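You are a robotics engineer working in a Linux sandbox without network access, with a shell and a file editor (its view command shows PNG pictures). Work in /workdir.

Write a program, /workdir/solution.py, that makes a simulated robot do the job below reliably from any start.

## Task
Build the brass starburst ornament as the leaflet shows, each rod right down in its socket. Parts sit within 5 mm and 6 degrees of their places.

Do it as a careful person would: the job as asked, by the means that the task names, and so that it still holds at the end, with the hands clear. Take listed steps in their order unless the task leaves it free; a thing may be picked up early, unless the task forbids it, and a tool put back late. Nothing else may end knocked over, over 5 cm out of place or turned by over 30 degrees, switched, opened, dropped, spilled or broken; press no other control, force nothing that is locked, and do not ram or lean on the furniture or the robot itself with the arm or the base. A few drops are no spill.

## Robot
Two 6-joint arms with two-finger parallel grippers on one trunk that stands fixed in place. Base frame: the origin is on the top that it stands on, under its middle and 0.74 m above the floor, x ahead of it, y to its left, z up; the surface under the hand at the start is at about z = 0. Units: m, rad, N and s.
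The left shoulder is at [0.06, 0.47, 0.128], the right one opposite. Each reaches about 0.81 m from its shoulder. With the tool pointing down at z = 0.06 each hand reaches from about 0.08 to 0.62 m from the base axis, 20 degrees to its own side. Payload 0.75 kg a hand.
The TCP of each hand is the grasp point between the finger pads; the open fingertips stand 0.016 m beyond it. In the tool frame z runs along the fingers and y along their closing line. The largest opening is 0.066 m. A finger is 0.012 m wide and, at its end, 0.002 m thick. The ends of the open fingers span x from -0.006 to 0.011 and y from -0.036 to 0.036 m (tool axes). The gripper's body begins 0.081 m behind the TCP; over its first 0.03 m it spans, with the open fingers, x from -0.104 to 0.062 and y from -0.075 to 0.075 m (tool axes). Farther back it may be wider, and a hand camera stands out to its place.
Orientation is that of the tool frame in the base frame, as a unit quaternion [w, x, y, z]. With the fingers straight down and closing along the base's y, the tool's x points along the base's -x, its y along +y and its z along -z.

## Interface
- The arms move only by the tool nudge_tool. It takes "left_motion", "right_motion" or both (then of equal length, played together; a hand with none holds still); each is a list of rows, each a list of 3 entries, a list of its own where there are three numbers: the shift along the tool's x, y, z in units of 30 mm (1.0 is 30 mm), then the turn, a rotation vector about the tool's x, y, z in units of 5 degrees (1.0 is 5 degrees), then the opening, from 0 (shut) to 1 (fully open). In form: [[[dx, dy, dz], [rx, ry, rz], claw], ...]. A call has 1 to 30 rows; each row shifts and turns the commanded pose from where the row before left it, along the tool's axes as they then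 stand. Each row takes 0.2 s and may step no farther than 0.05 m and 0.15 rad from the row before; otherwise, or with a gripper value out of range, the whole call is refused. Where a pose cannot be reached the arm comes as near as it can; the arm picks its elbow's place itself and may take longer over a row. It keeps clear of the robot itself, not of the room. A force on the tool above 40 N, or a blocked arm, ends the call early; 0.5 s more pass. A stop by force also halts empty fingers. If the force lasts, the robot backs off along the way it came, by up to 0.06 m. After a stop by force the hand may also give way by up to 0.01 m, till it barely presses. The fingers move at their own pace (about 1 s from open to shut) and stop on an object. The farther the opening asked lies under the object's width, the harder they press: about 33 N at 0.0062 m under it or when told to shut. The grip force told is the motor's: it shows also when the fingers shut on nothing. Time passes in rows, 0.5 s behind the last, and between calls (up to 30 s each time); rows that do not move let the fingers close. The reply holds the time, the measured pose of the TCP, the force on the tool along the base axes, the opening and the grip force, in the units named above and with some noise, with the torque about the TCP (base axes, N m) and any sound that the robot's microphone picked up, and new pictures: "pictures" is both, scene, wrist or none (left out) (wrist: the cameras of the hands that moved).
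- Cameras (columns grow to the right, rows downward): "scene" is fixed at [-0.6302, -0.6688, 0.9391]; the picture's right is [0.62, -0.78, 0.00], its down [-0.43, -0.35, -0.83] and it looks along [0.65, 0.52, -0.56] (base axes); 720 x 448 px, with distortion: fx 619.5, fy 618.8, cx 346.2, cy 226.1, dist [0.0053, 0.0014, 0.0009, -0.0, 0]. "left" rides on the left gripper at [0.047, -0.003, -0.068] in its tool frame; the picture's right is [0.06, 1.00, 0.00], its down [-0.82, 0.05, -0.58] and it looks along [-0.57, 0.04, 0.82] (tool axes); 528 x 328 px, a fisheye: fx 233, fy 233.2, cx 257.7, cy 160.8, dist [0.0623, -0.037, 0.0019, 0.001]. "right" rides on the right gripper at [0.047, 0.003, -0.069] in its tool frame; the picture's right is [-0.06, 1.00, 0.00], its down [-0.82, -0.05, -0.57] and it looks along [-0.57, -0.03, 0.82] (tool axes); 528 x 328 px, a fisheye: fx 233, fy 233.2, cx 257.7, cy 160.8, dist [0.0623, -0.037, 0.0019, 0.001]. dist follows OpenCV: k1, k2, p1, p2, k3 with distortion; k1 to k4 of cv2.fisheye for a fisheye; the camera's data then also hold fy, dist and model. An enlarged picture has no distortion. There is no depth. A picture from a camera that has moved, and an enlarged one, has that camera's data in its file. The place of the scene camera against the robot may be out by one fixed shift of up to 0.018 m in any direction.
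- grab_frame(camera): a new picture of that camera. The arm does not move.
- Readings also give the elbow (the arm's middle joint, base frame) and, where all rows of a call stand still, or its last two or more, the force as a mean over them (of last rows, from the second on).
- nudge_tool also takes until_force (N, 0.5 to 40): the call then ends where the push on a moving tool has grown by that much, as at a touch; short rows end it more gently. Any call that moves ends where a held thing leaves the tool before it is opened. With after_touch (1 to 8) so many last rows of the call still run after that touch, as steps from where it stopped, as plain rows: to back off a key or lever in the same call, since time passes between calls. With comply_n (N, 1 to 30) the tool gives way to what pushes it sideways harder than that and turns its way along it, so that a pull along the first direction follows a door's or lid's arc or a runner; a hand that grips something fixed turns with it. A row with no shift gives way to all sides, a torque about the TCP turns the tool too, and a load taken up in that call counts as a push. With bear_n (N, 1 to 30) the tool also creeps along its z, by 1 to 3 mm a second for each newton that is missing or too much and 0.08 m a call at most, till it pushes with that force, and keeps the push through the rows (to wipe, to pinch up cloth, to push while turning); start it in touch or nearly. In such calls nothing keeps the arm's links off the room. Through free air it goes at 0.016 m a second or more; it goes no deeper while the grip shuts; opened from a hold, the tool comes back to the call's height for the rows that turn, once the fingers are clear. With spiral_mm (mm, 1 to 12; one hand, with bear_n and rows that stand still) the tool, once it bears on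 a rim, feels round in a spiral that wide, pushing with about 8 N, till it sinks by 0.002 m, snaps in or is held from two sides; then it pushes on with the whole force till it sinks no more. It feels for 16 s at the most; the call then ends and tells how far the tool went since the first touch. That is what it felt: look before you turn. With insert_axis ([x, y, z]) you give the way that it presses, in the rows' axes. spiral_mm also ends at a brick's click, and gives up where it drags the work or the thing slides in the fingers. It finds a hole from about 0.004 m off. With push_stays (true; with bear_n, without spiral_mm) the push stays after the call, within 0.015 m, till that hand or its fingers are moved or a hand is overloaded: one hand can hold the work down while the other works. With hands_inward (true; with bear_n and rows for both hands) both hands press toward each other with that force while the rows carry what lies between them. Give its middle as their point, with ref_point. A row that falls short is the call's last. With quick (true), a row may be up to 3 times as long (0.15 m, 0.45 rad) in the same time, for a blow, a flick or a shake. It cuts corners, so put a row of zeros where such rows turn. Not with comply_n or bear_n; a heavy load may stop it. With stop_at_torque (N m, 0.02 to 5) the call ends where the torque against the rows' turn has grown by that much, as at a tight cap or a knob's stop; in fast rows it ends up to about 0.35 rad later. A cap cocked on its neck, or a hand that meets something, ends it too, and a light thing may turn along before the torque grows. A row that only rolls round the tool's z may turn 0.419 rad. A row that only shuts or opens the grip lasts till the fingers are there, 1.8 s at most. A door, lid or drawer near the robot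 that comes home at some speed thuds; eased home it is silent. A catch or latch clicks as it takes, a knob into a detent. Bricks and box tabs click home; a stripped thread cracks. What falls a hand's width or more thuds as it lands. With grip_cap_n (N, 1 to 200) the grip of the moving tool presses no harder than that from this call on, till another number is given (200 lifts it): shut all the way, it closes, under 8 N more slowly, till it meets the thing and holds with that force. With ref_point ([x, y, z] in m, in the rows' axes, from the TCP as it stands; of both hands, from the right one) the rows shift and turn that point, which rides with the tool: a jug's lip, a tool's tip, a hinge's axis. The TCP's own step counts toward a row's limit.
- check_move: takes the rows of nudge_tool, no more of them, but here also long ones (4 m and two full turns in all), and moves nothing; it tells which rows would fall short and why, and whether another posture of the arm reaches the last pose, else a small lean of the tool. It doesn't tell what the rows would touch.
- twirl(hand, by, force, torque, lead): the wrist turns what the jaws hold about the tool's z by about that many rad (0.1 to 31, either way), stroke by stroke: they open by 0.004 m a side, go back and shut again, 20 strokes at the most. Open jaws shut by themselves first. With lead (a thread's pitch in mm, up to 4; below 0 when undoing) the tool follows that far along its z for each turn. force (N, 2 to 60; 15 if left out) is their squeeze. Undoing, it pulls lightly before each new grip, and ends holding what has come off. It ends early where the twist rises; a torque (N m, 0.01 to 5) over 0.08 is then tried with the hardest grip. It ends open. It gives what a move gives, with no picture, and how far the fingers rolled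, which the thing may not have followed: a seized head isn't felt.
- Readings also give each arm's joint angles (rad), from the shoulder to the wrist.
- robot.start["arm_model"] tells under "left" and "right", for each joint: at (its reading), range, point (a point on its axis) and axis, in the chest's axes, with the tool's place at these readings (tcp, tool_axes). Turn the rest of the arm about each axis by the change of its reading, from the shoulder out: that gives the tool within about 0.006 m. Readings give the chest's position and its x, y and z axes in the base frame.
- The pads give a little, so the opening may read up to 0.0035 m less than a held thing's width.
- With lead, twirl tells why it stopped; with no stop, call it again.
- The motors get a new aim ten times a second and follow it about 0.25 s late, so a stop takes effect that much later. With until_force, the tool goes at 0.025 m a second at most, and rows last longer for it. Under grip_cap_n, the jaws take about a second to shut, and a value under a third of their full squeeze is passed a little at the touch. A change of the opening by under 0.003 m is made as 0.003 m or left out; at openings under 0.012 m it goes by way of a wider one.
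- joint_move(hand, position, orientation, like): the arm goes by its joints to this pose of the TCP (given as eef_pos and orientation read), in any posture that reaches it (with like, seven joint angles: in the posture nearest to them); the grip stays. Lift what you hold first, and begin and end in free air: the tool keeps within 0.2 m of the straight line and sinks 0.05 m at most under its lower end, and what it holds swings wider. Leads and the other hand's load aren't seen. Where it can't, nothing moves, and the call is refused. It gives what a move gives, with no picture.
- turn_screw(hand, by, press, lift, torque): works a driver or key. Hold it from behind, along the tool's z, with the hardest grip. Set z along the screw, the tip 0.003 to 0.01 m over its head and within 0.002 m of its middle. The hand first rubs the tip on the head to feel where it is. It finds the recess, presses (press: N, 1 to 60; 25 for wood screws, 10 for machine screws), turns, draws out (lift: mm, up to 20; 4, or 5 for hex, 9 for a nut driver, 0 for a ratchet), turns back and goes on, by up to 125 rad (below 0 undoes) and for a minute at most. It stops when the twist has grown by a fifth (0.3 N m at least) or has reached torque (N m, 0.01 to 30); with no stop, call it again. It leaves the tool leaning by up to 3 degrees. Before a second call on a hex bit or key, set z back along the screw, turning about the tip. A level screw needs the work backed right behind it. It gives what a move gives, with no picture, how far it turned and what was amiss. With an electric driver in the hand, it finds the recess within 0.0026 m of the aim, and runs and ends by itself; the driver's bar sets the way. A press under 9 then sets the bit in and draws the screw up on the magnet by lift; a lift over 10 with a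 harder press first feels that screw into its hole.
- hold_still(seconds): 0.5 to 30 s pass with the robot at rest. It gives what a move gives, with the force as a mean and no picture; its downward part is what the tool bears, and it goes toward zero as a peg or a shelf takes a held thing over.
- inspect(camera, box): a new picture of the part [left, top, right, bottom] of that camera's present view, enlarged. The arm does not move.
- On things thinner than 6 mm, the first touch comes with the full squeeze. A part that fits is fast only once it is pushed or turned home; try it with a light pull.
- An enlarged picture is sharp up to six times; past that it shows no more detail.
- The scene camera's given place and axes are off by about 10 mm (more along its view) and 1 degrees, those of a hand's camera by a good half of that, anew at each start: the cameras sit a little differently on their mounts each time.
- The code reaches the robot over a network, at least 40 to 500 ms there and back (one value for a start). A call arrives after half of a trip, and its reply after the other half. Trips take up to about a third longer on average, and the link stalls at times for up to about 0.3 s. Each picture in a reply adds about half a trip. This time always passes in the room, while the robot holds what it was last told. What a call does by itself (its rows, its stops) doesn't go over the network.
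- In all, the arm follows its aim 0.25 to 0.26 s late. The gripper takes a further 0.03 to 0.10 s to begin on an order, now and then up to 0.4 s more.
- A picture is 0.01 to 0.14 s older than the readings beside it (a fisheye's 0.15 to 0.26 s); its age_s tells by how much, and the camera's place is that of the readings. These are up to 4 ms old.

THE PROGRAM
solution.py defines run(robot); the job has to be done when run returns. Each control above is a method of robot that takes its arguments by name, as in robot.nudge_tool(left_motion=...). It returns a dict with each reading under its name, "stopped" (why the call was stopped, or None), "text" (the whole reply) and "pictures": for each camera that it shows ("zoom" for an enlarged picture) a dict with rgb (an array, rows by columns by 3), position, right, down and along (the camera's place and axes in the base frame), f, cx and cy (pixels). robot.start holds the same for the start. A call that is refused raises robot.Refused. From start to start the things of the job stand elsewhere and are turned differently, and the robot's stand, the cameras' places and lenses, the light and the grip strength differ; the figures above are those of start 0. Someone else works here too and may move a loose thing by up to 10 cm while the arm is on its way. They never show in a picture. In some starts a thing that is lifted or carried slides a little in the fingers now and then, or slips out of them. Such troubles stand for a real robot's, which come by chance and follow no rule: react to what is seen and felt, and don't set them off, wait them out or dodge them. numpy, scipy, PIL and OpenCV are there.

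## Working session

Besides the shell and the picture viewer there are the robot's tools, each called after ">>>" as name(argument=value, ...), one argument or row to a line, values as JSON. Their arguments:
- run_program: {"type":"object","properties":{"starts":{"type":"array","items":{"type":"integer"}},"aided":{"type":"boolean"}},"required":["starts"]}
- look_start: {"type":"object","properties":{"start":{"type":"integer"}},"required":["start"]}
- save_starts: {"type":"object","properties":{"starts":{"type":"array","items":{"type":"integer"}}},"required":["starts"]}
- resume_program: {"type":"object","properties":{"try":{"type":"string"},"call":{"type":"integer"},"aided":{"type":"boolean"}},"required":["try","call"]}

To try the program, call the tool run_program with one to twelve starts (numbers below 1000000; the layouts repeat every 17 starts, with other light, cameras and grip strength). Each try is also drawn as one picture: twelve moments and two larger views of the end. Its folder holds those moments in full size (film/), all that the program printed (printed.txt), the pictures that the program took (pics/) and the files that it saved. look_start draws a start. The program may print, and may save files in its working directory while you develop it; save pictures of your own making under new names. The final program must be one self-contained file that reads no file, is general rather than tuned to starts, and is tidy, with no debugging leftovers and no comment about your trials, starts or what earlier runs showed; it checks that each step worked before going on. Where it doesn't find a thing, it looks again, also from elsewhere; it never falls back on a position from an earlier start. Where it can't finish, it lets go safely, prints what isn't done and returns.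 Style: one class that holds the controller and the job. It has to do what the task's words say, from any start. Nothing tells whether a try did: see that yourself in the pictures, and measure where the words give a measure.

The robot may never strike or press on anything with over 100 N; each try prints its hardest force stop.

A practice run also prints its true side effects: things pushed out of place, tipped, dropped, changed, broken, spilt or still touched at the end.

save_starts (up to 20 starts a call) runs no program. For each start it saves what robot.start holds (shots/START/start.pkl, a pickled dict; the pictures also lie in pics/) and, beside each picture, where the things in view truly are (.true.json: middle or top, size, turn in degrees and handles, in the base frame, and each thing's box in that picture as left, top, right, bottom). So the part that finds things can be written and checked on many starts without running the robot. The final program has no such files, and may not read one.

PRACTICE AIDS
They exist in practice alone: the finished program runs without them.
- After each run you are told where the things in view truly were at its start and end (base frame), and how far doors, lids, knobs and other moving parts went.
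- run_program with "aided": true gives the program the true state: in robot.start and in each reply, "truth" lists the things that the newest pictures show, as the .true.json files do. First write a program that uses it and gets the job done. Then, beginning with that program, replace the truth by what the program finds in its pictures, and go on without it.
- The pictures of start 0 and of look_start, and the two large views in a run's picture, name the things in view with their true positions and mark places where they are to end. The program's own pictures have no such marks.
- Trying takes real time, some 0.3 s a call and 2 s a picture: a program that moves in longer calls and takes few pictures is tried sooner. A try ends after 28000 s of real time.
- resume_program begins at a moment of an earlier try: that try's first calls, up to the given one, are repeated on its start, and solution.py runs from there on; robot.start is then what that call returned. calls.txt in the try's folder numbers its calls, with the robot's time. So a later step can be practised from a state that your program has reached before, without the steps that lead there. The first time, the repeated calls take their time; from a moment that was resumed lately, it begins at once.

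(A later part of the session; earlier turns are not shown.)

```bash
cd /workdir/dev; cat models.py plan.py
```

```text
BALL_Z, BALL_R, STEM_R = 0.105, 0.0236, 0.0069
BASE_TOP, BASE_R, BASE_FILLET = -0.0555, 0.059, 0.0015
MOUTH, TUBE_R, LIP, BORE_R, CHAMFER = 0.046, 0.00526, 0.0006, 0.00334, 0.00144
RINGS = {"gold": [(0, 0)], "black": [(26, 60 * k) for k in range(6)], "white": [(52, 30 + 60 * k) for k in range(6)]}
KINDS = [kind for kind, sockets in RINGS.items() for _ in sockets]
AXES = np.array([spin(2, np.radians(a)) @ spin(1, np.radians(t)) @ UP for sockets in RINGS.values() for t, a in sockets])
LENGTH = {"gold": 0.15, "black": 0.125, "white": 0.1}
HEAD_R, HEAD_LENGTH, HEAD_FILLET, SHAFT_R, TIP_FILLET = 0.0071, 0.02, 0.003, 0.003, 0.0008
SEAT = 0.024
BLOCK_TOP, ROD_FOOT = 0.04, 0.008

def cylinder(origin, axis, length, radius):
    return np.r_[origin, axis, length, radius][None]

def rod_solid(T, kind, pad=0.0):
    """A rod's frame lies on its head's end, with z running to its tip."""
    return np.r_[cylinder(T[:3, 3] - pad * T[:3, 2], T[:3, 2], HEAD_LENGTH + 2 * pad, HEAD_R + pad),
                 cylinder(T[:3, 3], T[:3, 2], LENGTH[kind] + pad, SHAFT_R + pad)]

def seated(socket):
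    return pose(frame(-AXES[socket]), AXES[socket] * (SEAT + LENGTH[KINDS[socket]]))

STAND_SOLID = np.vstack([cylinder(np.zeros(3), a, MOUTH, TUBE_R) for a in AXES]
                        + [cylinder(UP * BASE_TOP, UP, -BASE_TOP, STEM_R),
                           cylinder(-UP * BALL_Z, UP, BALL_Z + BASE_TOP - BASE_FILLET, BASE_R - 0.0005)])

def stand_outline(eye, filled, others):
    """The stand's visible edges in its own frame (origin in the ball); the last column numbers the sockets."""
    parts = []
    for i, axis in enumerate(AXES):
        u = ring(axis, 20)
        bore = edge(axis * (MOUTH - CHAMFER) + BORE_R * u, np.cross(axis, u), u, 1)
        ray = unit(eye - bore[:, :3])
        slope = np.maximum(ray @ axis, 0.01)[:, None]
        open_to_eye = np.linalg.norm(BORE_R * u + (ray / slope - axis) * CHAMFER, axis=1) < TUBE_R - LIP - 0.0001
        E = np.vstack([bore[open_to_eye & (i not in filled)], end_outline(eye, axis * MOUTH, axis, TUBE_R, LIP, 28),
                       side_outline(eye, np.zeros(3), axis, TUBE_R, np.linspace(BALL_R + 0.003, MOUTH - 0.002, 9))])
        parts.append(np.c_[E, np.full(len(E), i)])
    u, k = ring(eye, 80), BALL_R / np.linalg.norm(eye)
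    out = unit(eye) * k + u * np.sqrt(1 - k * k)
    E = np.vstack([edge(BALL_R * out, np.cross(unit(eye), u), out),
                   end_outline(eye, UP * BASE_TOP, UP, BASE_R, BASE_FILLET, 200),
                   side_outline(eye, np.zeros(3), UP, BASE_R, np.linspace(0.004 - BALL_Z, BASE_TOP - 0.004, 12)),
                   side_outline(eye, np.zeros(3), UP, STEM_R, np.linspace(-0.047, -0.026, 8))])
    E = np.vstack(parts + [np.c_[E, np.full(len(E), -1)]])
    X = E[:, :3] + 0.0002 * E[:, 6:9]
    hit = ray_hits(X, eye, np.vstack([STAND_SOLID, *others]))
    own = np.flatnonzero(E[:, 10] >= 0)
    hit[own, E[own, 10].astype(int)] = False
    ahead = (X * unit(eye - X)).sum(1)
    return E[~hit.any(1) & ~((ahead < 0) & ((X * X).sum(1) - ahead ** 2 < BALL_R ** 2))]

def rod_outline(eye, kind, shown, others=()):
    """A rod's visible edges in its own frame, over the length that is shown."""
    o = np.zeros(3)
    head = np.vstack([end_outline(eye, o, -UP, HEAD_R, HEAD_FILLET, 64),
                      end_outline(eye, UP * HEAD_LENGTH, UP, HEAD_R, HEAD_FILLET, 64),
                      side_outline(eye, o, UP, HEAD_R, np.linspace(HEAD_FILLET, HEAD_LENGTH - HEAD_FILLET, 12))])
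    shaft = np.vstack([side_outline(eye, o, UP, SHAFT_R, np.arange(HEAD_LENGTH + 0.001, shown - 0.001, 0.002)),
                       end_outline(eye, UP * shown, UP, SHAFT_R, TIP_FILLET, 40)])
    solid = np.r_[cylinder(UP * 0.001, UP, HEAD_LENGTH - 0.002, HEAD_R), cylinder(o, UP, shown, SHAFT_R)]
    E = np.vstack([head[~ray_hits(head[:, :3], eye, solid[1:])[:, 0]], shaft[~ray_hits(shaft[:, :3], eye, solid[:1])[:, 0]]])
    return E[~ray_hits(E[:, :3], eye, np.vstack(others)).any(1)] if len(others) else E

def leaflet_outline():
    w, h = LEAFLET_SIZE
    corners = np.array([[-w / 2, 0, 0], [w / 2, 0, 0], [w / 2, h, 0], [-w / 2, h, 0]])
    return np.vstack([edge(a + np.outer(np.linspace(0.04, 0.96, 14), b - a), unit(b - a), np.cross(unit(b - a), UP))
                      for a, b in zip(corners, np.roll(corners, -1, 0))])

def moved_edges(T, E):
    return np.c_[apply(T, E[:, :3]), E[:, 3:6] @ T[:3, :3].T, E[:, 6:9] @ T[:3, :3].T, E[:, 9:]]

def moved_solids(T, solids):
    return np.c_[apply(T, solids[:, :3]), solids[:, 3:6] @ T[:3, :3].T, solids[:, 6:]]

def finger_corners(side, width):
    """In the tool frame: along the inner lower edge to the tip, across it, and back along the outer upper edge."""
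    return np.array([[-0.0099, 0.0028, -0.0142], [0.0007, -0.0001, 0.0158], [0.0106, -0.0001, 0.016],
                     [0.0106, 0.0015, 0.016], [0.0155, 0.0129, -0.009]]) * [1, side, 1] + [0, side * width / 2, 0]

def finger_outline(width):
    parts = []
    for s in (1, -1):
        c = finger_corners(s, width)
        for a, b, out, n in zip(c, c[1:], ([-1, -s, 0], [0, -s, 0.3], [1, 0, 1], [1, s, 1]), (18, 16, 4, 24)):
            parts.append(edge(a + np.outer(np.linspace(0.1, 0.9, n), b - a), unit(b - a), unit(out), 1))
    return np.vstack(parts)

def behind_fingers(eye, X, width, pad=0.001):
    """Which points (tool frame) the fingers hide from the eye, taking them as a screen through their outline."""
    flat = lambda P: np.c_[-(P - eye)[:, 0], (P - eye)[:, 1]] / np.maximum((P - eye)[:, 2:], 1e-3)
    p, hidden = flat(X), np.zeros(len(X), bool)
    for s in (1, -1):
        c = flat(finger_corners(s, width) + [pad, -s * pad, 0])
        inside = np.ones(len(X), bool)
        for a, b in zip(c, c[1:]):
            inside &= s * ((b - a)[0] * (p - a)[:, 1] - (b - a)[1] * (p - a)[:, 0]) <= 0
        hidden |= inside
    return hidden & (X[:, 2] > 0.012)

def hunt(view, outline, guesses, reach, keep):
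    """Slides each guess's outline over the picture by up to reach pixels; gives the poses that match best."""
    if "maps" not in view:
        view["maps"] = []
        for a in np.arange(8) * np.pi / 4:
            g = view["gx"] * np.float32(np.cos(a)) + view["gy"] * np.float32(np.sin(a))
            light = g.mean(2)
            for e in (np.hypot(light, 2 * np.linalg.norm(g - light[..., None], axis=2)), np.maximum(light, 0) * 2):
                e = cv2.resize(e / (e + 0.6), None, fx=1 / 3, fy=1 / 3, interpolation=cv2.INTER_AREA)
                view["maps"].append(cv2.GaussianBlur(e, (0, 0), 0.8) - cv2.GaussianBlur(e, (0, 0), 4) * 0.8)
    r = int(reach / 3) + 1
    maps = np.pad(np.array(view["maps"]), ((0, 0), (2 * r, 2 * r), (2 * r, 2 * r)))
    found = []
    for T in guesses:
        E = outline(T)
        _, px, n = trace(view, T, E)
        use = in_view(view, px, 4 - 3 * r)
        layer = 2 * (np.round(np.arctan2(n[:, 1], n[:, 0]) / (np.pi / 4)).astype(int) % 8) + (E[:, 9] > 0)
        score = np.zeros((2 * r + 1, 2 * r + 1), np.float32)
        for (x, y), k in zip(np.round((px[use] - 1) / 3).astype(int) + r, layer[use]):
            score += maps[k, y:y + 2 * r + 1, x:x + 2 * r + 1]
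        dy, dx = np.unravel_index(score.argmax(), score.shape)
        moved = T.copy()
        depth = np.mean(apply(T, E[:, :3])[:, 2]) if len(E) else 0
        moved[:2, 3] += np.array([dx - r, dy - r]) * 3 * depth / view["f"]
        found.append((float(score.max()) / np.sqrt(max(len(E), 1)), moved))
    return [T for _, T in sorted(found, key=lambda f: -f[0])[:keep]]

JOINT_LOW = np.array([-3.0, -1.7, 0.3, -2.6, 0.25, -2.95])
JOINT_HIGH = np.array([3.0, 1.18, 3.0, 2.6, 2.16, 2.95])
FULL_SPAN = 0.601
FULL_OPENING, NEAR_OPENING = 0.066, 0.032
GRIP_POINT = np.array([0.003, 0.0, 0.004])
LEAFLET_SIZE = np.array([0.42, 0.325])
LEAFLET_LEAN = np.radians(54.5)

def capsule(a, b, radius):
    return np.r_[a, b, radius][None]

def rod_capsules(T, kind):
    return np.r_[capsule(apply(T, UP * 0.005), apply(T, UP * (HEAD_LENGTH - 0.005)), HEAD_R + 0.0005),
                 capsule(T[:3, 3], apply(T, UP * LENGTH[kind]), SHAFT_R)]

MAST = np.r_[capsule([0, 0, 0], [0, 0, 0.06], 0.052), capsule([0.005, 0, 0.08], [-0.18, 0, 0.59], 0.024),
             capsule([-0.16, 0, 0.66], [-0.08, 0, 0.68], 0.09)]
BODY = np.array([[x, y, -0.101, 0.022] for x in (-0.025, 0.01, 0.043) for y in (-0.056, -0.028, 0, 0.028, 0.056)]
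                + [[x, y, z, 0.024] for x in (-0.055, -0.088) for y in (-0.012, 0.012) for z in (-0.104, -0.135)]
                + [[0.047, 0, -0.072, 0.016], [0, 0, -0.135, 0.04], [0, 0, -0.17, 0.04], [0, 0, -0.205, 0.045]])
FINGER = np.array([[0.004, 0.002, 0.011, 0.007], [0.003, 0.004, 0.0, 0.01], [0.003, 0.007, -0.015, 0.014],
                   [0.003, 0.012, -0.035, 0.019], [0.003, 0.018, -0.058, 0.025]])

def hand_spheres(width):
    return np.vstack([BODY] + [(FINGER + [0, width / 2, 0, 0]) * [1, s, 1, 1] for s in (1, -1)])

def rod_spheres(T, kind):
    stations = np.linspace(HEAD_LENGTH, LENGTH[kind] - SHAFT_R, 14)
    return np.c_[apply(T, np.outer(stations, UP)), np.full(len(stations), SHAFT_R + 0.0005)]

def gaps(centres, radii, capsules):
    """Smallest gap between each sphere and the capsules."""
    A, D = capsules[:, :3], capsules[:, 3:6] - capsules[:, :3]
    square = (D * D).sum(1) + 1e-12
    along = centres @ D.T - (A * D).sum(1)
    t = np.clip(along / square, 0, 1)
    apart = (centres * centres).sum(-1)[..., None] - 2 * centres @ A.T + (A * A).sum(1) - 2 * t * along + t * t * square
    return (np.sqrt(np.maximum(apart, 0)) - capsules[:, 6]).min(-1) - radii

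def grip_of(slant):
    """A rod's pose in the tool when its head is held with the shaft slanting to the camera's side."""
    R = spin(1, slant)
    return pose(R, GRIP_POINT - R[:, 2] * HEAD_LENGTH / 2)

def shifted(T, offset):
    T = T.copy()
    T[..., :3, 3] += offset
    return T

def between(A, B, step=0.01):
    w = turn_of(inv(A) @ B)
    n = int(np.ceil(max(np.linalg.norm(B[:3, 3] - A[:3, 3]) / step, np.linalg.norm(w) / (4 * step), 1)))
    return np.array([pose(A[:3, :3] @ turn(w * t), A[:3, 3] * (1 - t) + B[:3, 3] * t) for t in np.arange(1, n + 1) / n])

def top_view(view, camera, xs, ys, height):
    """The picture's log colours laid out on a level grid at this height, and where the grid is in view."""
    X = np.stack([*np.meshgrid(xs, ys, indexing="ij"), np.full((len(xs), len(ys)), height)], -1)
    Y = apply(inv(camera), X)
    px = project(view, Y)
    return sample(view["log"], px), in_view(view, px) & (Y[..., 2] > 0.5 * np.linalg.norm(Y, axis=-1))

def peaks(score, spacing, count):
    top = (score >= cv2.dilate(score, np.ones((spacing, spacing), np.uint8))) & (score > 0)
    return np.argwhere(top)[np.argsort(-score[top])][:count]

ROLLS = np.array([pose(spin(2, a)) for a in np.arange(24) * np.pi / 12])
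SLANTS = np.radians([0, 6, 12, 18, 24, 28, 32, 35, 38])
HOVER = 0.01
```

```bash
cd /workdir/dev; cat ctl.py
```

```text
class Trouble(Exception):
    """A step did not work out."""


class Starburst:
    """Drives both arms and builds the ornament."""

    BAND = np.array([4.4, 7.5, 7.5, 2.0, 1.6, 4.2]) * 1e-3

    def __init__(self, robot):
        self.robot = robot
        self.q, self.width, self.force = {}, {}, {}
        self.read(robot.start)
        self.command = {hand: forward(hand, self.q[hand]) for hand in SIDE}
        self.trim = {hand: np.zeros(6) for hand in SIDE}
        self.claw = {hand: FULL_OPENING for hand in SIDE}
        self.lens = {hand: view_of(robot.start["pictures"][hand]) for hand in SIDE}
        self.mount = {hand: inv(self.command[hand]) @ self.place_of(robot.start["pictures"][hand]) for hand in SIDE}
        # Per arm: joint offsets, base shift and camera twist; then the stand's x, y and turn.
        spread = np.r_[0.025, 0.025, 0.025, 0.04, 0.04, 0.04, [0.002] * 3, [0.007] * 3]
        self.state = np.zeros(27)
        self.covariance = np.diag(np.r_[spread, spread, 1, 1, 1] ** 2)
        self.stand_known = False
        self.leaflet = None
        self.stock = {hand: [] for hand in SIDE}
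        self.held = {hand: None for hand in SIDE}
        self.filled = set()
        self.random = np.random.default_rng(0)

    # Readings and the model of the arms

    def read(self, reply):
        for hand in SIDE:
            q = np.delete(np.asarray(reply[hand + "_joint angles"], float), 2)
            place = forward(hand, q)[:3, 3]
            J = (forward(hand, q + 1e-5 * np.eye(6))[:, :3, 3] - place).T / 1e-5
            self.q[hand] = q + J.T @ np.linalg.solve(J @ J.T + 0.05 * np.eye(3), reply[hand + "_eef_pos"] - place)
            self.width[hand] = reply[hand + "_grip_width"]
            self.force[hand] = np.array(reply[hand + "_force"])
        return reply

    @staticmethod
    def place_of(picture):
        axes = Rotation.from_matrix(np.c_[picture["right"], picture["down"], picture["along"]])
        return pose(axes.as_matrix(), picture["position"])

    def errors(self, hand, state=None):
        x = (self.state if state is None else state)[:24].reshape(2, 12)[list(SIDE).index(hand)]
        return x[:6], x[6:9], pose(turn(x[9:]))

    def tool(self, hand, q=None, state=None):
        offsets, shift, twist = self.errors(hand, state)
        return shifted(forward(hand, (self.q[hand] if q is None else q) + offsets) @ twist, shift)

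    def joints(self, hand, T):
        """Readings that put the tool at these poses, and how much reach is to spare (below 0: out of reach)."""
        offsets, shift, twist = self.errors(hand)
        q, span = backward(hand, shifted(T, -shift) @ inv(twist))
        q = q - offsets
        slack = np.minimum(q - JOINT_LOW, JOINT_HIGH - q).min(-1)
        return q, np.minimum(FULL_SPAN - span, 0.1 * slack)

    def camera(self, hand, state=None):
        return self.tool(hand, state=state) @ self.mount[hand]

    def stand(self, state=None):
        x, y, yaw = (self.state if state is None else state)[24:]
        return pose(spin(2, yaw), [x, y, BALL_Z])

    def learn(self, hand, seen, information):
        """Refines the arm's errors and the stand's place from one sight of the stand (an iterated Kalman step)."""
        def miss(state):
            T = inv(self.camera(hand, state)) @ self.stand(state)
            return np.r_[turn_of(seen[:3, :3] @ T[:3, :3].T), seen[:3, 3] - T[:3, 3]]

        noise = 4 * np.linalg.inv(information) + np.linalg.inv(doubt(0.3, 0.0007))
        x = self.state
        for _ in range(3):
            r = miss(x)
            J = np.array([(r - miss(x + 1e-6 * e)) / 1e-6 for e in np.eye(len(x))]).T
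            gain = self.covariance @ J.T @ np.linalg.inv(J @ self.covariance @ J.T + noise)
            x = self.state + gain @ (r + J @ (x - self.state))
        self.state = x
        self.covariance = self.covariance - gain @ J @ self.covariance
        self.covariance = (self.covariance + self.covariance.T) / 2

    # Moving

    def play(self, hand, poses, **options):
        """Sends the commanded poses as rows. Tells whether they ran to their end."""
        rows, ends, last = [], [], self.command[hand]
        for goal in poses:
            for T in between(last, goal, 0.033):
                step = inv(last) @ T
                rows.append([(step[:3, 3] / 0.03).tolist(), (np.degrees(turn_of(step)) / 5).tolist(),
                             self.claw[hand] / FULL_OPENING])
                ends.append(T)
                last = T
        for i in range(0, len(rows), 30):
            reply = self.read(self.robot.nudge_tool(**{hand + "_motion": rows[i:i + 30]}, **options))
            if reply["stopped"]:
                self.stopped = reply["stopped"]
                self.command[hand] = forward(hand, self.q[hand])
                return False
            self.command[hand] = ends[min(i + 30, len(rows)) - 1]
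        return True

    def sag(self, hand, q):
        _, wrist, T = chain(hand, q)
        lever = np.linalg.norm((wrist + 0.08 * T[..., :3, 2] - shoulder(hand))[..., :2], axis=-1)
        return np.array([0, 0.0, -0.009, 0, -0.0015, 0]) + np.multiply.outer(lever, [0, -0.04, 0, 0, 0, 0])

    def follow(self, hand, path, rest=0, **options):
        """Runs through joint readings, leading each joint by its sag and its friction."""
        path = np.atleast_2d(path)
        steps = np.diff(np.vstack([self.q[hand], path]), axis=0)
        lead, aims = np.zeros(6), []
        for q, step in zip(path, steps):
            lead = np.clip(lead + step / 0.002, -1, 1)
            aims.append(q + self.sag(hand, q) + self.trim[hand] + lead * self.BAND)
        return self.play(hand, forward(hand, np.array(aims + aims[-1:] * rest)), **options)

    def glide(self, hand, T, step=0.01, **options):
        """Moves the tool in a straight line."""
        return self.follow(hand, self.joints(hand, between(self.tool(hand), T, step))[0], **options)

    def settle(self, hand, T, point, within, axis=UP, tries=8):
        """Corrects until a point of the tool is this near its place across the axis. Gives what is left."""
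        for i in range(tries + 1):
            now = self.tool(hand)
            off = apply(T, point) - apply(now, point)
            along = off @ T[:3, :3] @ axis
            across = np.sqrt(max(off @ off - along ** 2, 0))
            if i == tries or (across < within and abs(along) < 3 * within
                              and np.linalg.norm(turn_of(inv(now) @ T)) < 0.012):
                return across
            goal = self.joints(hand, T)[0]
            self.follow(hand, goal)
            self.trim[hand] = np.clip(self.trim[hand] + 0.5 * (goal - self.q[hand]), -0.012, 0.012)

    def set_claw(self, hand, width, **options):
        self.claw[hand] = width
        self.play(hand, [self.command[hand]] * 3, **options)

    # Keeping clear

    def obstacles(self, hand, ignore=(), arms=True):
        parts = [MAST] + [capsule(shoulder(h) - 0.1 * UP, shoulder(h), 0.1) for h in SIDE]
        if arms:
            other = "left" if hand == "right" else "right"
            elbow, wrist, T = chain(other, self.q[other])
            parts += [capsule(elbow, wrist, 0.05), capsule(wrist, apply(T, -0.06 * UP), 0.06)]
            parts += [capsule(apply(T, p), apply(T, -0.11 * UP), 0.045)
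                      for p in ([0, 0.06, -0.08], [0, -0.06, -0.08], [-0.08, 0, -0.12], [0, 0, -0.02])]
        if self.stand_known:
            S = self.stand()
            parts += [capsule(S[:3, 3], apply(S, a * (MOUTH - TUBE_R)), TUBE_R + 0.001) for a in AXES]
            parts += [capsule(S[:3, 3], S[:3, 3] - 0.05 * UP, BALL_R)]
            parts += [capsule(apply(S, 0.036 * u - 0.08 * UP), apply(S, -0.036 * u - 0.08 * UP), 0.03) for u in ring(UP, 12)[:6]]
            parts += [rod_capsules(S @ seated(i), KINDS[i]) for i in self.filled]
        parts += [rod_capsules(T, kind) for rods in self.stock.values() for kind, T in rods
                  if not any(T is skipped for skipped in ignore)]
        return np.vstack(parts)

    def clearance(self, hand, q, spheres, obstacles, floor=BLOCK_TOP):
        """Smallest gap to the surroundings for each posture, with these spheres riding on the tool."""
        offsets, shift, _ = self.errors(hand)
        elbow, wrist, _ = chain(hand, q + offsets)
        T = self.tool(hand, q)
        t = np.linspace(0, 0.85, 6)[:, None]
        centres = np.concatenate([spheres[:, :3] @ np.swapaxes(T[..., :3, :3], -1, -2) + T[..., None, :3, 3],
                                  elbow[..., None, :] * (1 - t) + wrist[..., None, :] * t + shift], -2)
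        radii = np.r_[spheres[:, 3], [0.04] * 6]
        gap = np.minimum(gaps(centres, radii, obstacles), centres[..., 2] - radii - floor)
        if self.leaflet is not None:
            half = np.r_[LEAFLET_SIZE / 2, 0.1]
            out = abs(apply(inv(self.leaflet), centres) - [0, half[1], -half[2]]) - half
            board = np.linalg.norm(np.maximum(out, 0), axis=-1) + np.minimum(out.max(-1), 0)
            gap = np.minimum(gap, board - radii - 0.01)
        return gap.min(-1)

    def load(self, hand):
        spheres = hand_spheres(max(self.width[hand], self.claw[hand]))
        return np.vstack([spheres, rod_spheres(*self.held[hand])]) if self.held[hand] else spheres

    def travel(self, hand, T, floor=BLOCK_TOP):
        """Goes to a tool pose by the shortest way found that keeps clear of everything known."""
        start, (goal, spare) = self.q[hand], self.joints(hand, T)
        if spare < -0.004:
            raise Trouble("a pose is out of reach")
        spheres, obstacles = self.load(hand), self.obstacles(hand)
        weights = np.array([0.5, 0.5, 0.4, 0.2, 0.3, 0.12])
        ends = self.clearance(hand, np.array([start, goal]), spheres, obstacles, floor)

        def leg(a, b, step):
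            n = int(np.ceil(np.linalg.norm((b - a) * weights) / step + 1e-6))
            return a + np.outer(np.arange(1, n + 1) / n, b - a)

        def route(corners, step):
            return np.vstack([leg(a, b, step) for a, b in zip(corners, corners[1:])])

        def shortfall(corners):
            path = route(corners, 0.01)
            wanted = np.minimum(*[np.minimum(end - 0.002 + 0.25 * np.linalg.norm((path - q) * weights, axis=1), 0.03)
                                  for q, end in zip((start, goal), ends)])
            return max((wanted - self.clearance(hand, path, spheres, obstacles, floor)).max(), 0), len(path) * 0.01

        best = None
        for attempt in range(300):
            corners = [start, goal]
            if attempt:
                lifts = [shifted(P, self.random.uniform(0, 0.12) * unit(
                    UP * self.random.uniform() - P[:3, 2] * self.random.uniform() + 0.3 * self.random.normal(size=3)))
                         for P in (self.tool(hand), T)]
                vias, room = self.joints(hand, np.array(lifts))
                vias = list(vias[room > 0])
                if attempt > 60 and attempt % 2:
                    middle = (start + goal) / 2 + self.random.normal(size=6) * 0.2 + [0, -0.15, 0, 0, 0, 0]
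                    vias.insert(int(room[0] > 0), np.clip(middle, JOINT_LOW, JOINT_HIGH))
                corners = [start, *vias, goal]
            short, length = shortfall(corners)
            if best is None or 30 * short + length < best[0]:
                best = 30 * short + length, short, corners
            if best[1] == 0 and (attempt == 0 or attempt >= 25):
                break
        if best[1] > 0.02:
            raise Trouble("found no clear way")
        if not self.follow(hand, route(best[2], 0.025), rest=1):
            raise Trouble("the arm was stopped on its way: " + self.stopped)

    def home(self, hand):
        return pose(frame([-0.2, 0, -1], [-1, 0, 0]), [0.27, 0.32 * SIDE[hand], 0.31])

    # Seeing

    def glance(self, camera, blur=0.8):
        picture = self.robot.grab_frame(camera=camera)["pictures"][camera]
        return view_of(picture, blur), self.camera(camera) if camera in SIDE else self.place_of(picture)

    def zoom(self, hand, points, margin):
        """An enlarged picture that holds these points (base frame), as far as the hand's camera sees them."""
        lens = self.lens[hand]
        px = np.clip(project(lens, apply(inv(self.camera(hand)), points)), 0, lens["size"])
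        half = min(max(np.ptp(px, axis=0).max() / 2 + margin, 38), lens["size"][1] / 2)
        middle = np.clip((px.min(0) + px.max(0)) / 2, half, lens["size"] - half)
        box = [float(v) for v in np.r_[middle - half, middle + half]]
        return view_of(self.robot.inspect(camera=hand, box=box)["pictures"]["zoom"])

    def unhidden(self, hand, T, E):
        """The outline points (of a thing at T in the camera) that the hand's fingers leave in sight."""
        mount = self.mount[hand]
        return E[~behind_fingers(mount[:3, 3], apply(mount @ T, E[:, :3]), self.width[hand])]

    def calibrate_camera(self, hand):
        """Finds where the camera truly sits from how it sees the fingertips."""
        given, best = inv(self.mount[hand]), (0, None)
        for width in (0.05, 0.033, 0.06, 0.04):
            self.set_claw(hand, width)
            E = finger_outline(self.width[hand])
            view = self.zoom(hand, apply(self.tool(hand), E[:, :3]), 15)
            guesses = [shifted(given, UP * d) for d in np.arange(-0.03, 0.031, 0.003)]
            for T in hunt(view, lambda T: E, guesses, 110, 4):
                T, _ = fit(view, lambda T: E, T, given, doubt(0.4, 0.008), (5, 4, 3, 2, 2, 1.5, 1.5))
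                best = max(best, (support(view, T, E), T), key=lambda b: b[0])
            if best[0] > 0.9:
                break
        if best[0] < 0.6:
            raise Trouble(f"could not see the {hand} fingertips")
        self.mount[hand] = inv(best[1])
        self.note("mount", hand, best[0], self.mount[hand][:3, 3] * 1000)

    def stand_edges(self, hand, filled):
        """The stand's outline for a pose in this hand's camera, less what rods and fingers hide."""
        def outline(T):
            others = [rod_solid(seated(i), KINDS[i], 0.0008) for i in filled]
            if self.held[hand]:
                grip, kind = self.held[hand]
                others.append(rod_solid(inv(self.mount[hand] @ T) @ grip, kind, 0.0008))
            return self.unhidden(hand, T, stand_outline(inv(T)[:3, 3], filled, others))
        return outline

    def zoom_on_hub(self, hand, S, margin=6):
        points = apply(S, np.vstack([AXES * (MOUTH + 0.005), -BALL_R * UP]))
        return self.zoom(hand, points, margin)

    def match_stand(self, hand, view, guesses, reach, information):
        """The best fit of the stand near these guesses (base frame): its support, pose in the camera, information."""
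        outline = self.stand_edges(hand, self.filled)

        def crown(T):
            E = outline(T)
            return E[(E[:, 10] >= 0) & (np.linalg.norm(E[:, :3], axis=1) > 0.036)]

        guesses = [inv(self.camera(hand)) @ S for S in guesses]
        results = []
        for T in hunt(view, crown, guesses, reach, 3) if reach else guesses:
            start = T
            if reach:
                T, _ = fit(view, crown, T, start, information, (4, 3))
            T, H = fit(view, outline, T, start, information, (5, 4, 3, 2.5, 2, 1.5, 1.5, 1.5))
            results.append((support(view, T, outline(T), 100), T, H))
            if results[-1][0] > 0.68:
                break
        return max(results, key=lambda r: r[0])

    def see_stand(self, hand, view=None):
        """Measures the stand from where the hand is; None where it is not about where it was."""
        S = self.stand()
        view = view or self.zoom_on_hub(hand, S)
        score, T, H = self.match_stand(hand, view, [S], 0, doubt(1, 0.003))
        if score < 0.62:
            eye = self.camera(hand)[:3, 3]
            guesses = [shifted(S @ pose(spin(2, a)), k * (S[:3, 3] - eye)) for k in (-0.05, 0, 0.05) for a in (-0.07, 0, 0.07)]
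            score, T, H = max((score, T, H), self.match_stand(hand, view, guesses, 110, doubt(3, 0.012)), key=lambda r: r[0])
        seen = self.camera(hand) @ T
        self.note("stand", hand, score, (seen[:3, 3] - S[:3, 3]) * 1000, np.degrees(turn_of(seen @ inv(S))), view=view, items=[(T, self.stand_edges(hand, self.filled)(T))])
        if score < 0.5:
            return None
        self.learn(hand, T, H)
        return self.camera(hand) @ T

    def lookouts(self, hand, target, distance, tilts, spheres=None):
        """Reachable, clear tool poses that point at the target from this far, roomiest first."""
        poses = []
        for tilt in np.radians(tilts):
            for azimuth in np.arange(12 if tilt else 1) * np.pi / 6:
                d = spin(2, azimuth) @ spin(1, tilt) @ UP
                poses += [pose(frame(-d, [-1, 0.01, 0]) @ spin(2, roll), target + d * distance) for roll in np.arange(8) * np.pi / 4]
        poses = np.array(poses)
        q, spare = self.joints(hand, poses)
        gap = self.clearance(hand, q, self.load(hand), self.obstacles(hand))
        good = (spare > 0.004) & (gap > 0.025)
        cost = np.linalg.norm((q - self.q[hand]) * [1, 1, 1, 0.5, 0.5, 0.3], axis=1) - 10 * np.minimum(gap, 0.06)
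        return poses[good][np.argsort(cost[good])]

    def stand_candidates(self):
        """Places where the three cameras see a brass-coloured lump at the hub's height."""
        xs, ys = np.arange(-0.05, 0.6, 0.004), np.arange(-0.4, 0.4, 0.004)
        total = 0
        for camera in ("scene", *SIDE):
            colours, valid = top_view(*self.glance(camera), xs, ys, BALL_Z + 0.015)
            yellow = colours[..., 1] - colours[..., 2]
            yellow = np.where(valid, np.clip(yellow - np.median(yellow[valid]) - 0.12, 0, 0.4), 0).astype(np.float32)
            total = total + cv2.GaussianBlur(yellow, (0, 0), 5) - cv2.GaussianBlur(yellow, (0, 0), 14)
        return [np.array([xs[i], ys[j], BALL_Z]) for i, j in peaks(np.float32(total), 21, 3)]

    def find_stand(self, hand):
        """Searches the table for the stand and measures it afresh."""
        self.stand_known = False
        for place in self.stand_candidates():
            self.note("candidate", place)
            for T in self.lookouts(hand, place, 0.2, (0, 15, 30))[:1]:
                self.travel(hand, T)
                view = self.zoom_on_hub(hand, pose(p=place), 30)
                eye = self.camera(hand)[:3, 3]
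                guesses = [pose(spin(2, a), place + k * (place - eye)) for k in (-0.04, 0.04) for a in np.radians(np.arange(0, 60, 6))]
                score, T, H = self.match_stand(hand, view, guesses, 170, doubt(4, 0.015))
                self.note("first", score, view=view, items=[(T, self.stand_edges(hand, self.filled)(T))])
                if score > 0.55:
                    S = self.camera(hand) @ T
                    self.state[24:] = S[0, 3], S[1, 3], np.arctan2(S[1, 0], S[0, 0])
                    self.covariance[24:], self.covariance[:, 24:] = 0, 0
                    self.covariance[24:, 24:] = np.diag([0.05, 0.05, 0.3]) ** 2
                    self.learn(hand, T, H)
                    self.stand_known = True
                    return
        raise Trouble("could not find the stand")

    def calibrate_arm(self, hand):
        """Looks at the stand from several unlike postures, so that the arm's errors show."""
        visited = []
        for tilts in ((15, 30), (40,), (40,), (25, 40)):
            poses = self.lookouts(hand, self.stand()[:3, 3], 0.18, tilts)
            poses = poses[poses[:, 0, 3] - HAND * poses[:, 0, 2] < self.state[24] + 0.12]
            if not len(poses):
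                continue
            q = self.joints(hand, poses)[0]
            novelty = np.min([np.linalg.norm((q - v) * [2, 2, 1, 1, 1, 0.4], axis=1) for v in visited], 0) if visited else [0]
            self.travel(hand, poses[np.argmax(novelty)])
            self.see_stand(hand, self.zoom_on_hub(hand, self.stand(), 10 if visited else 25))
            visited.append(self.q[hand])
```

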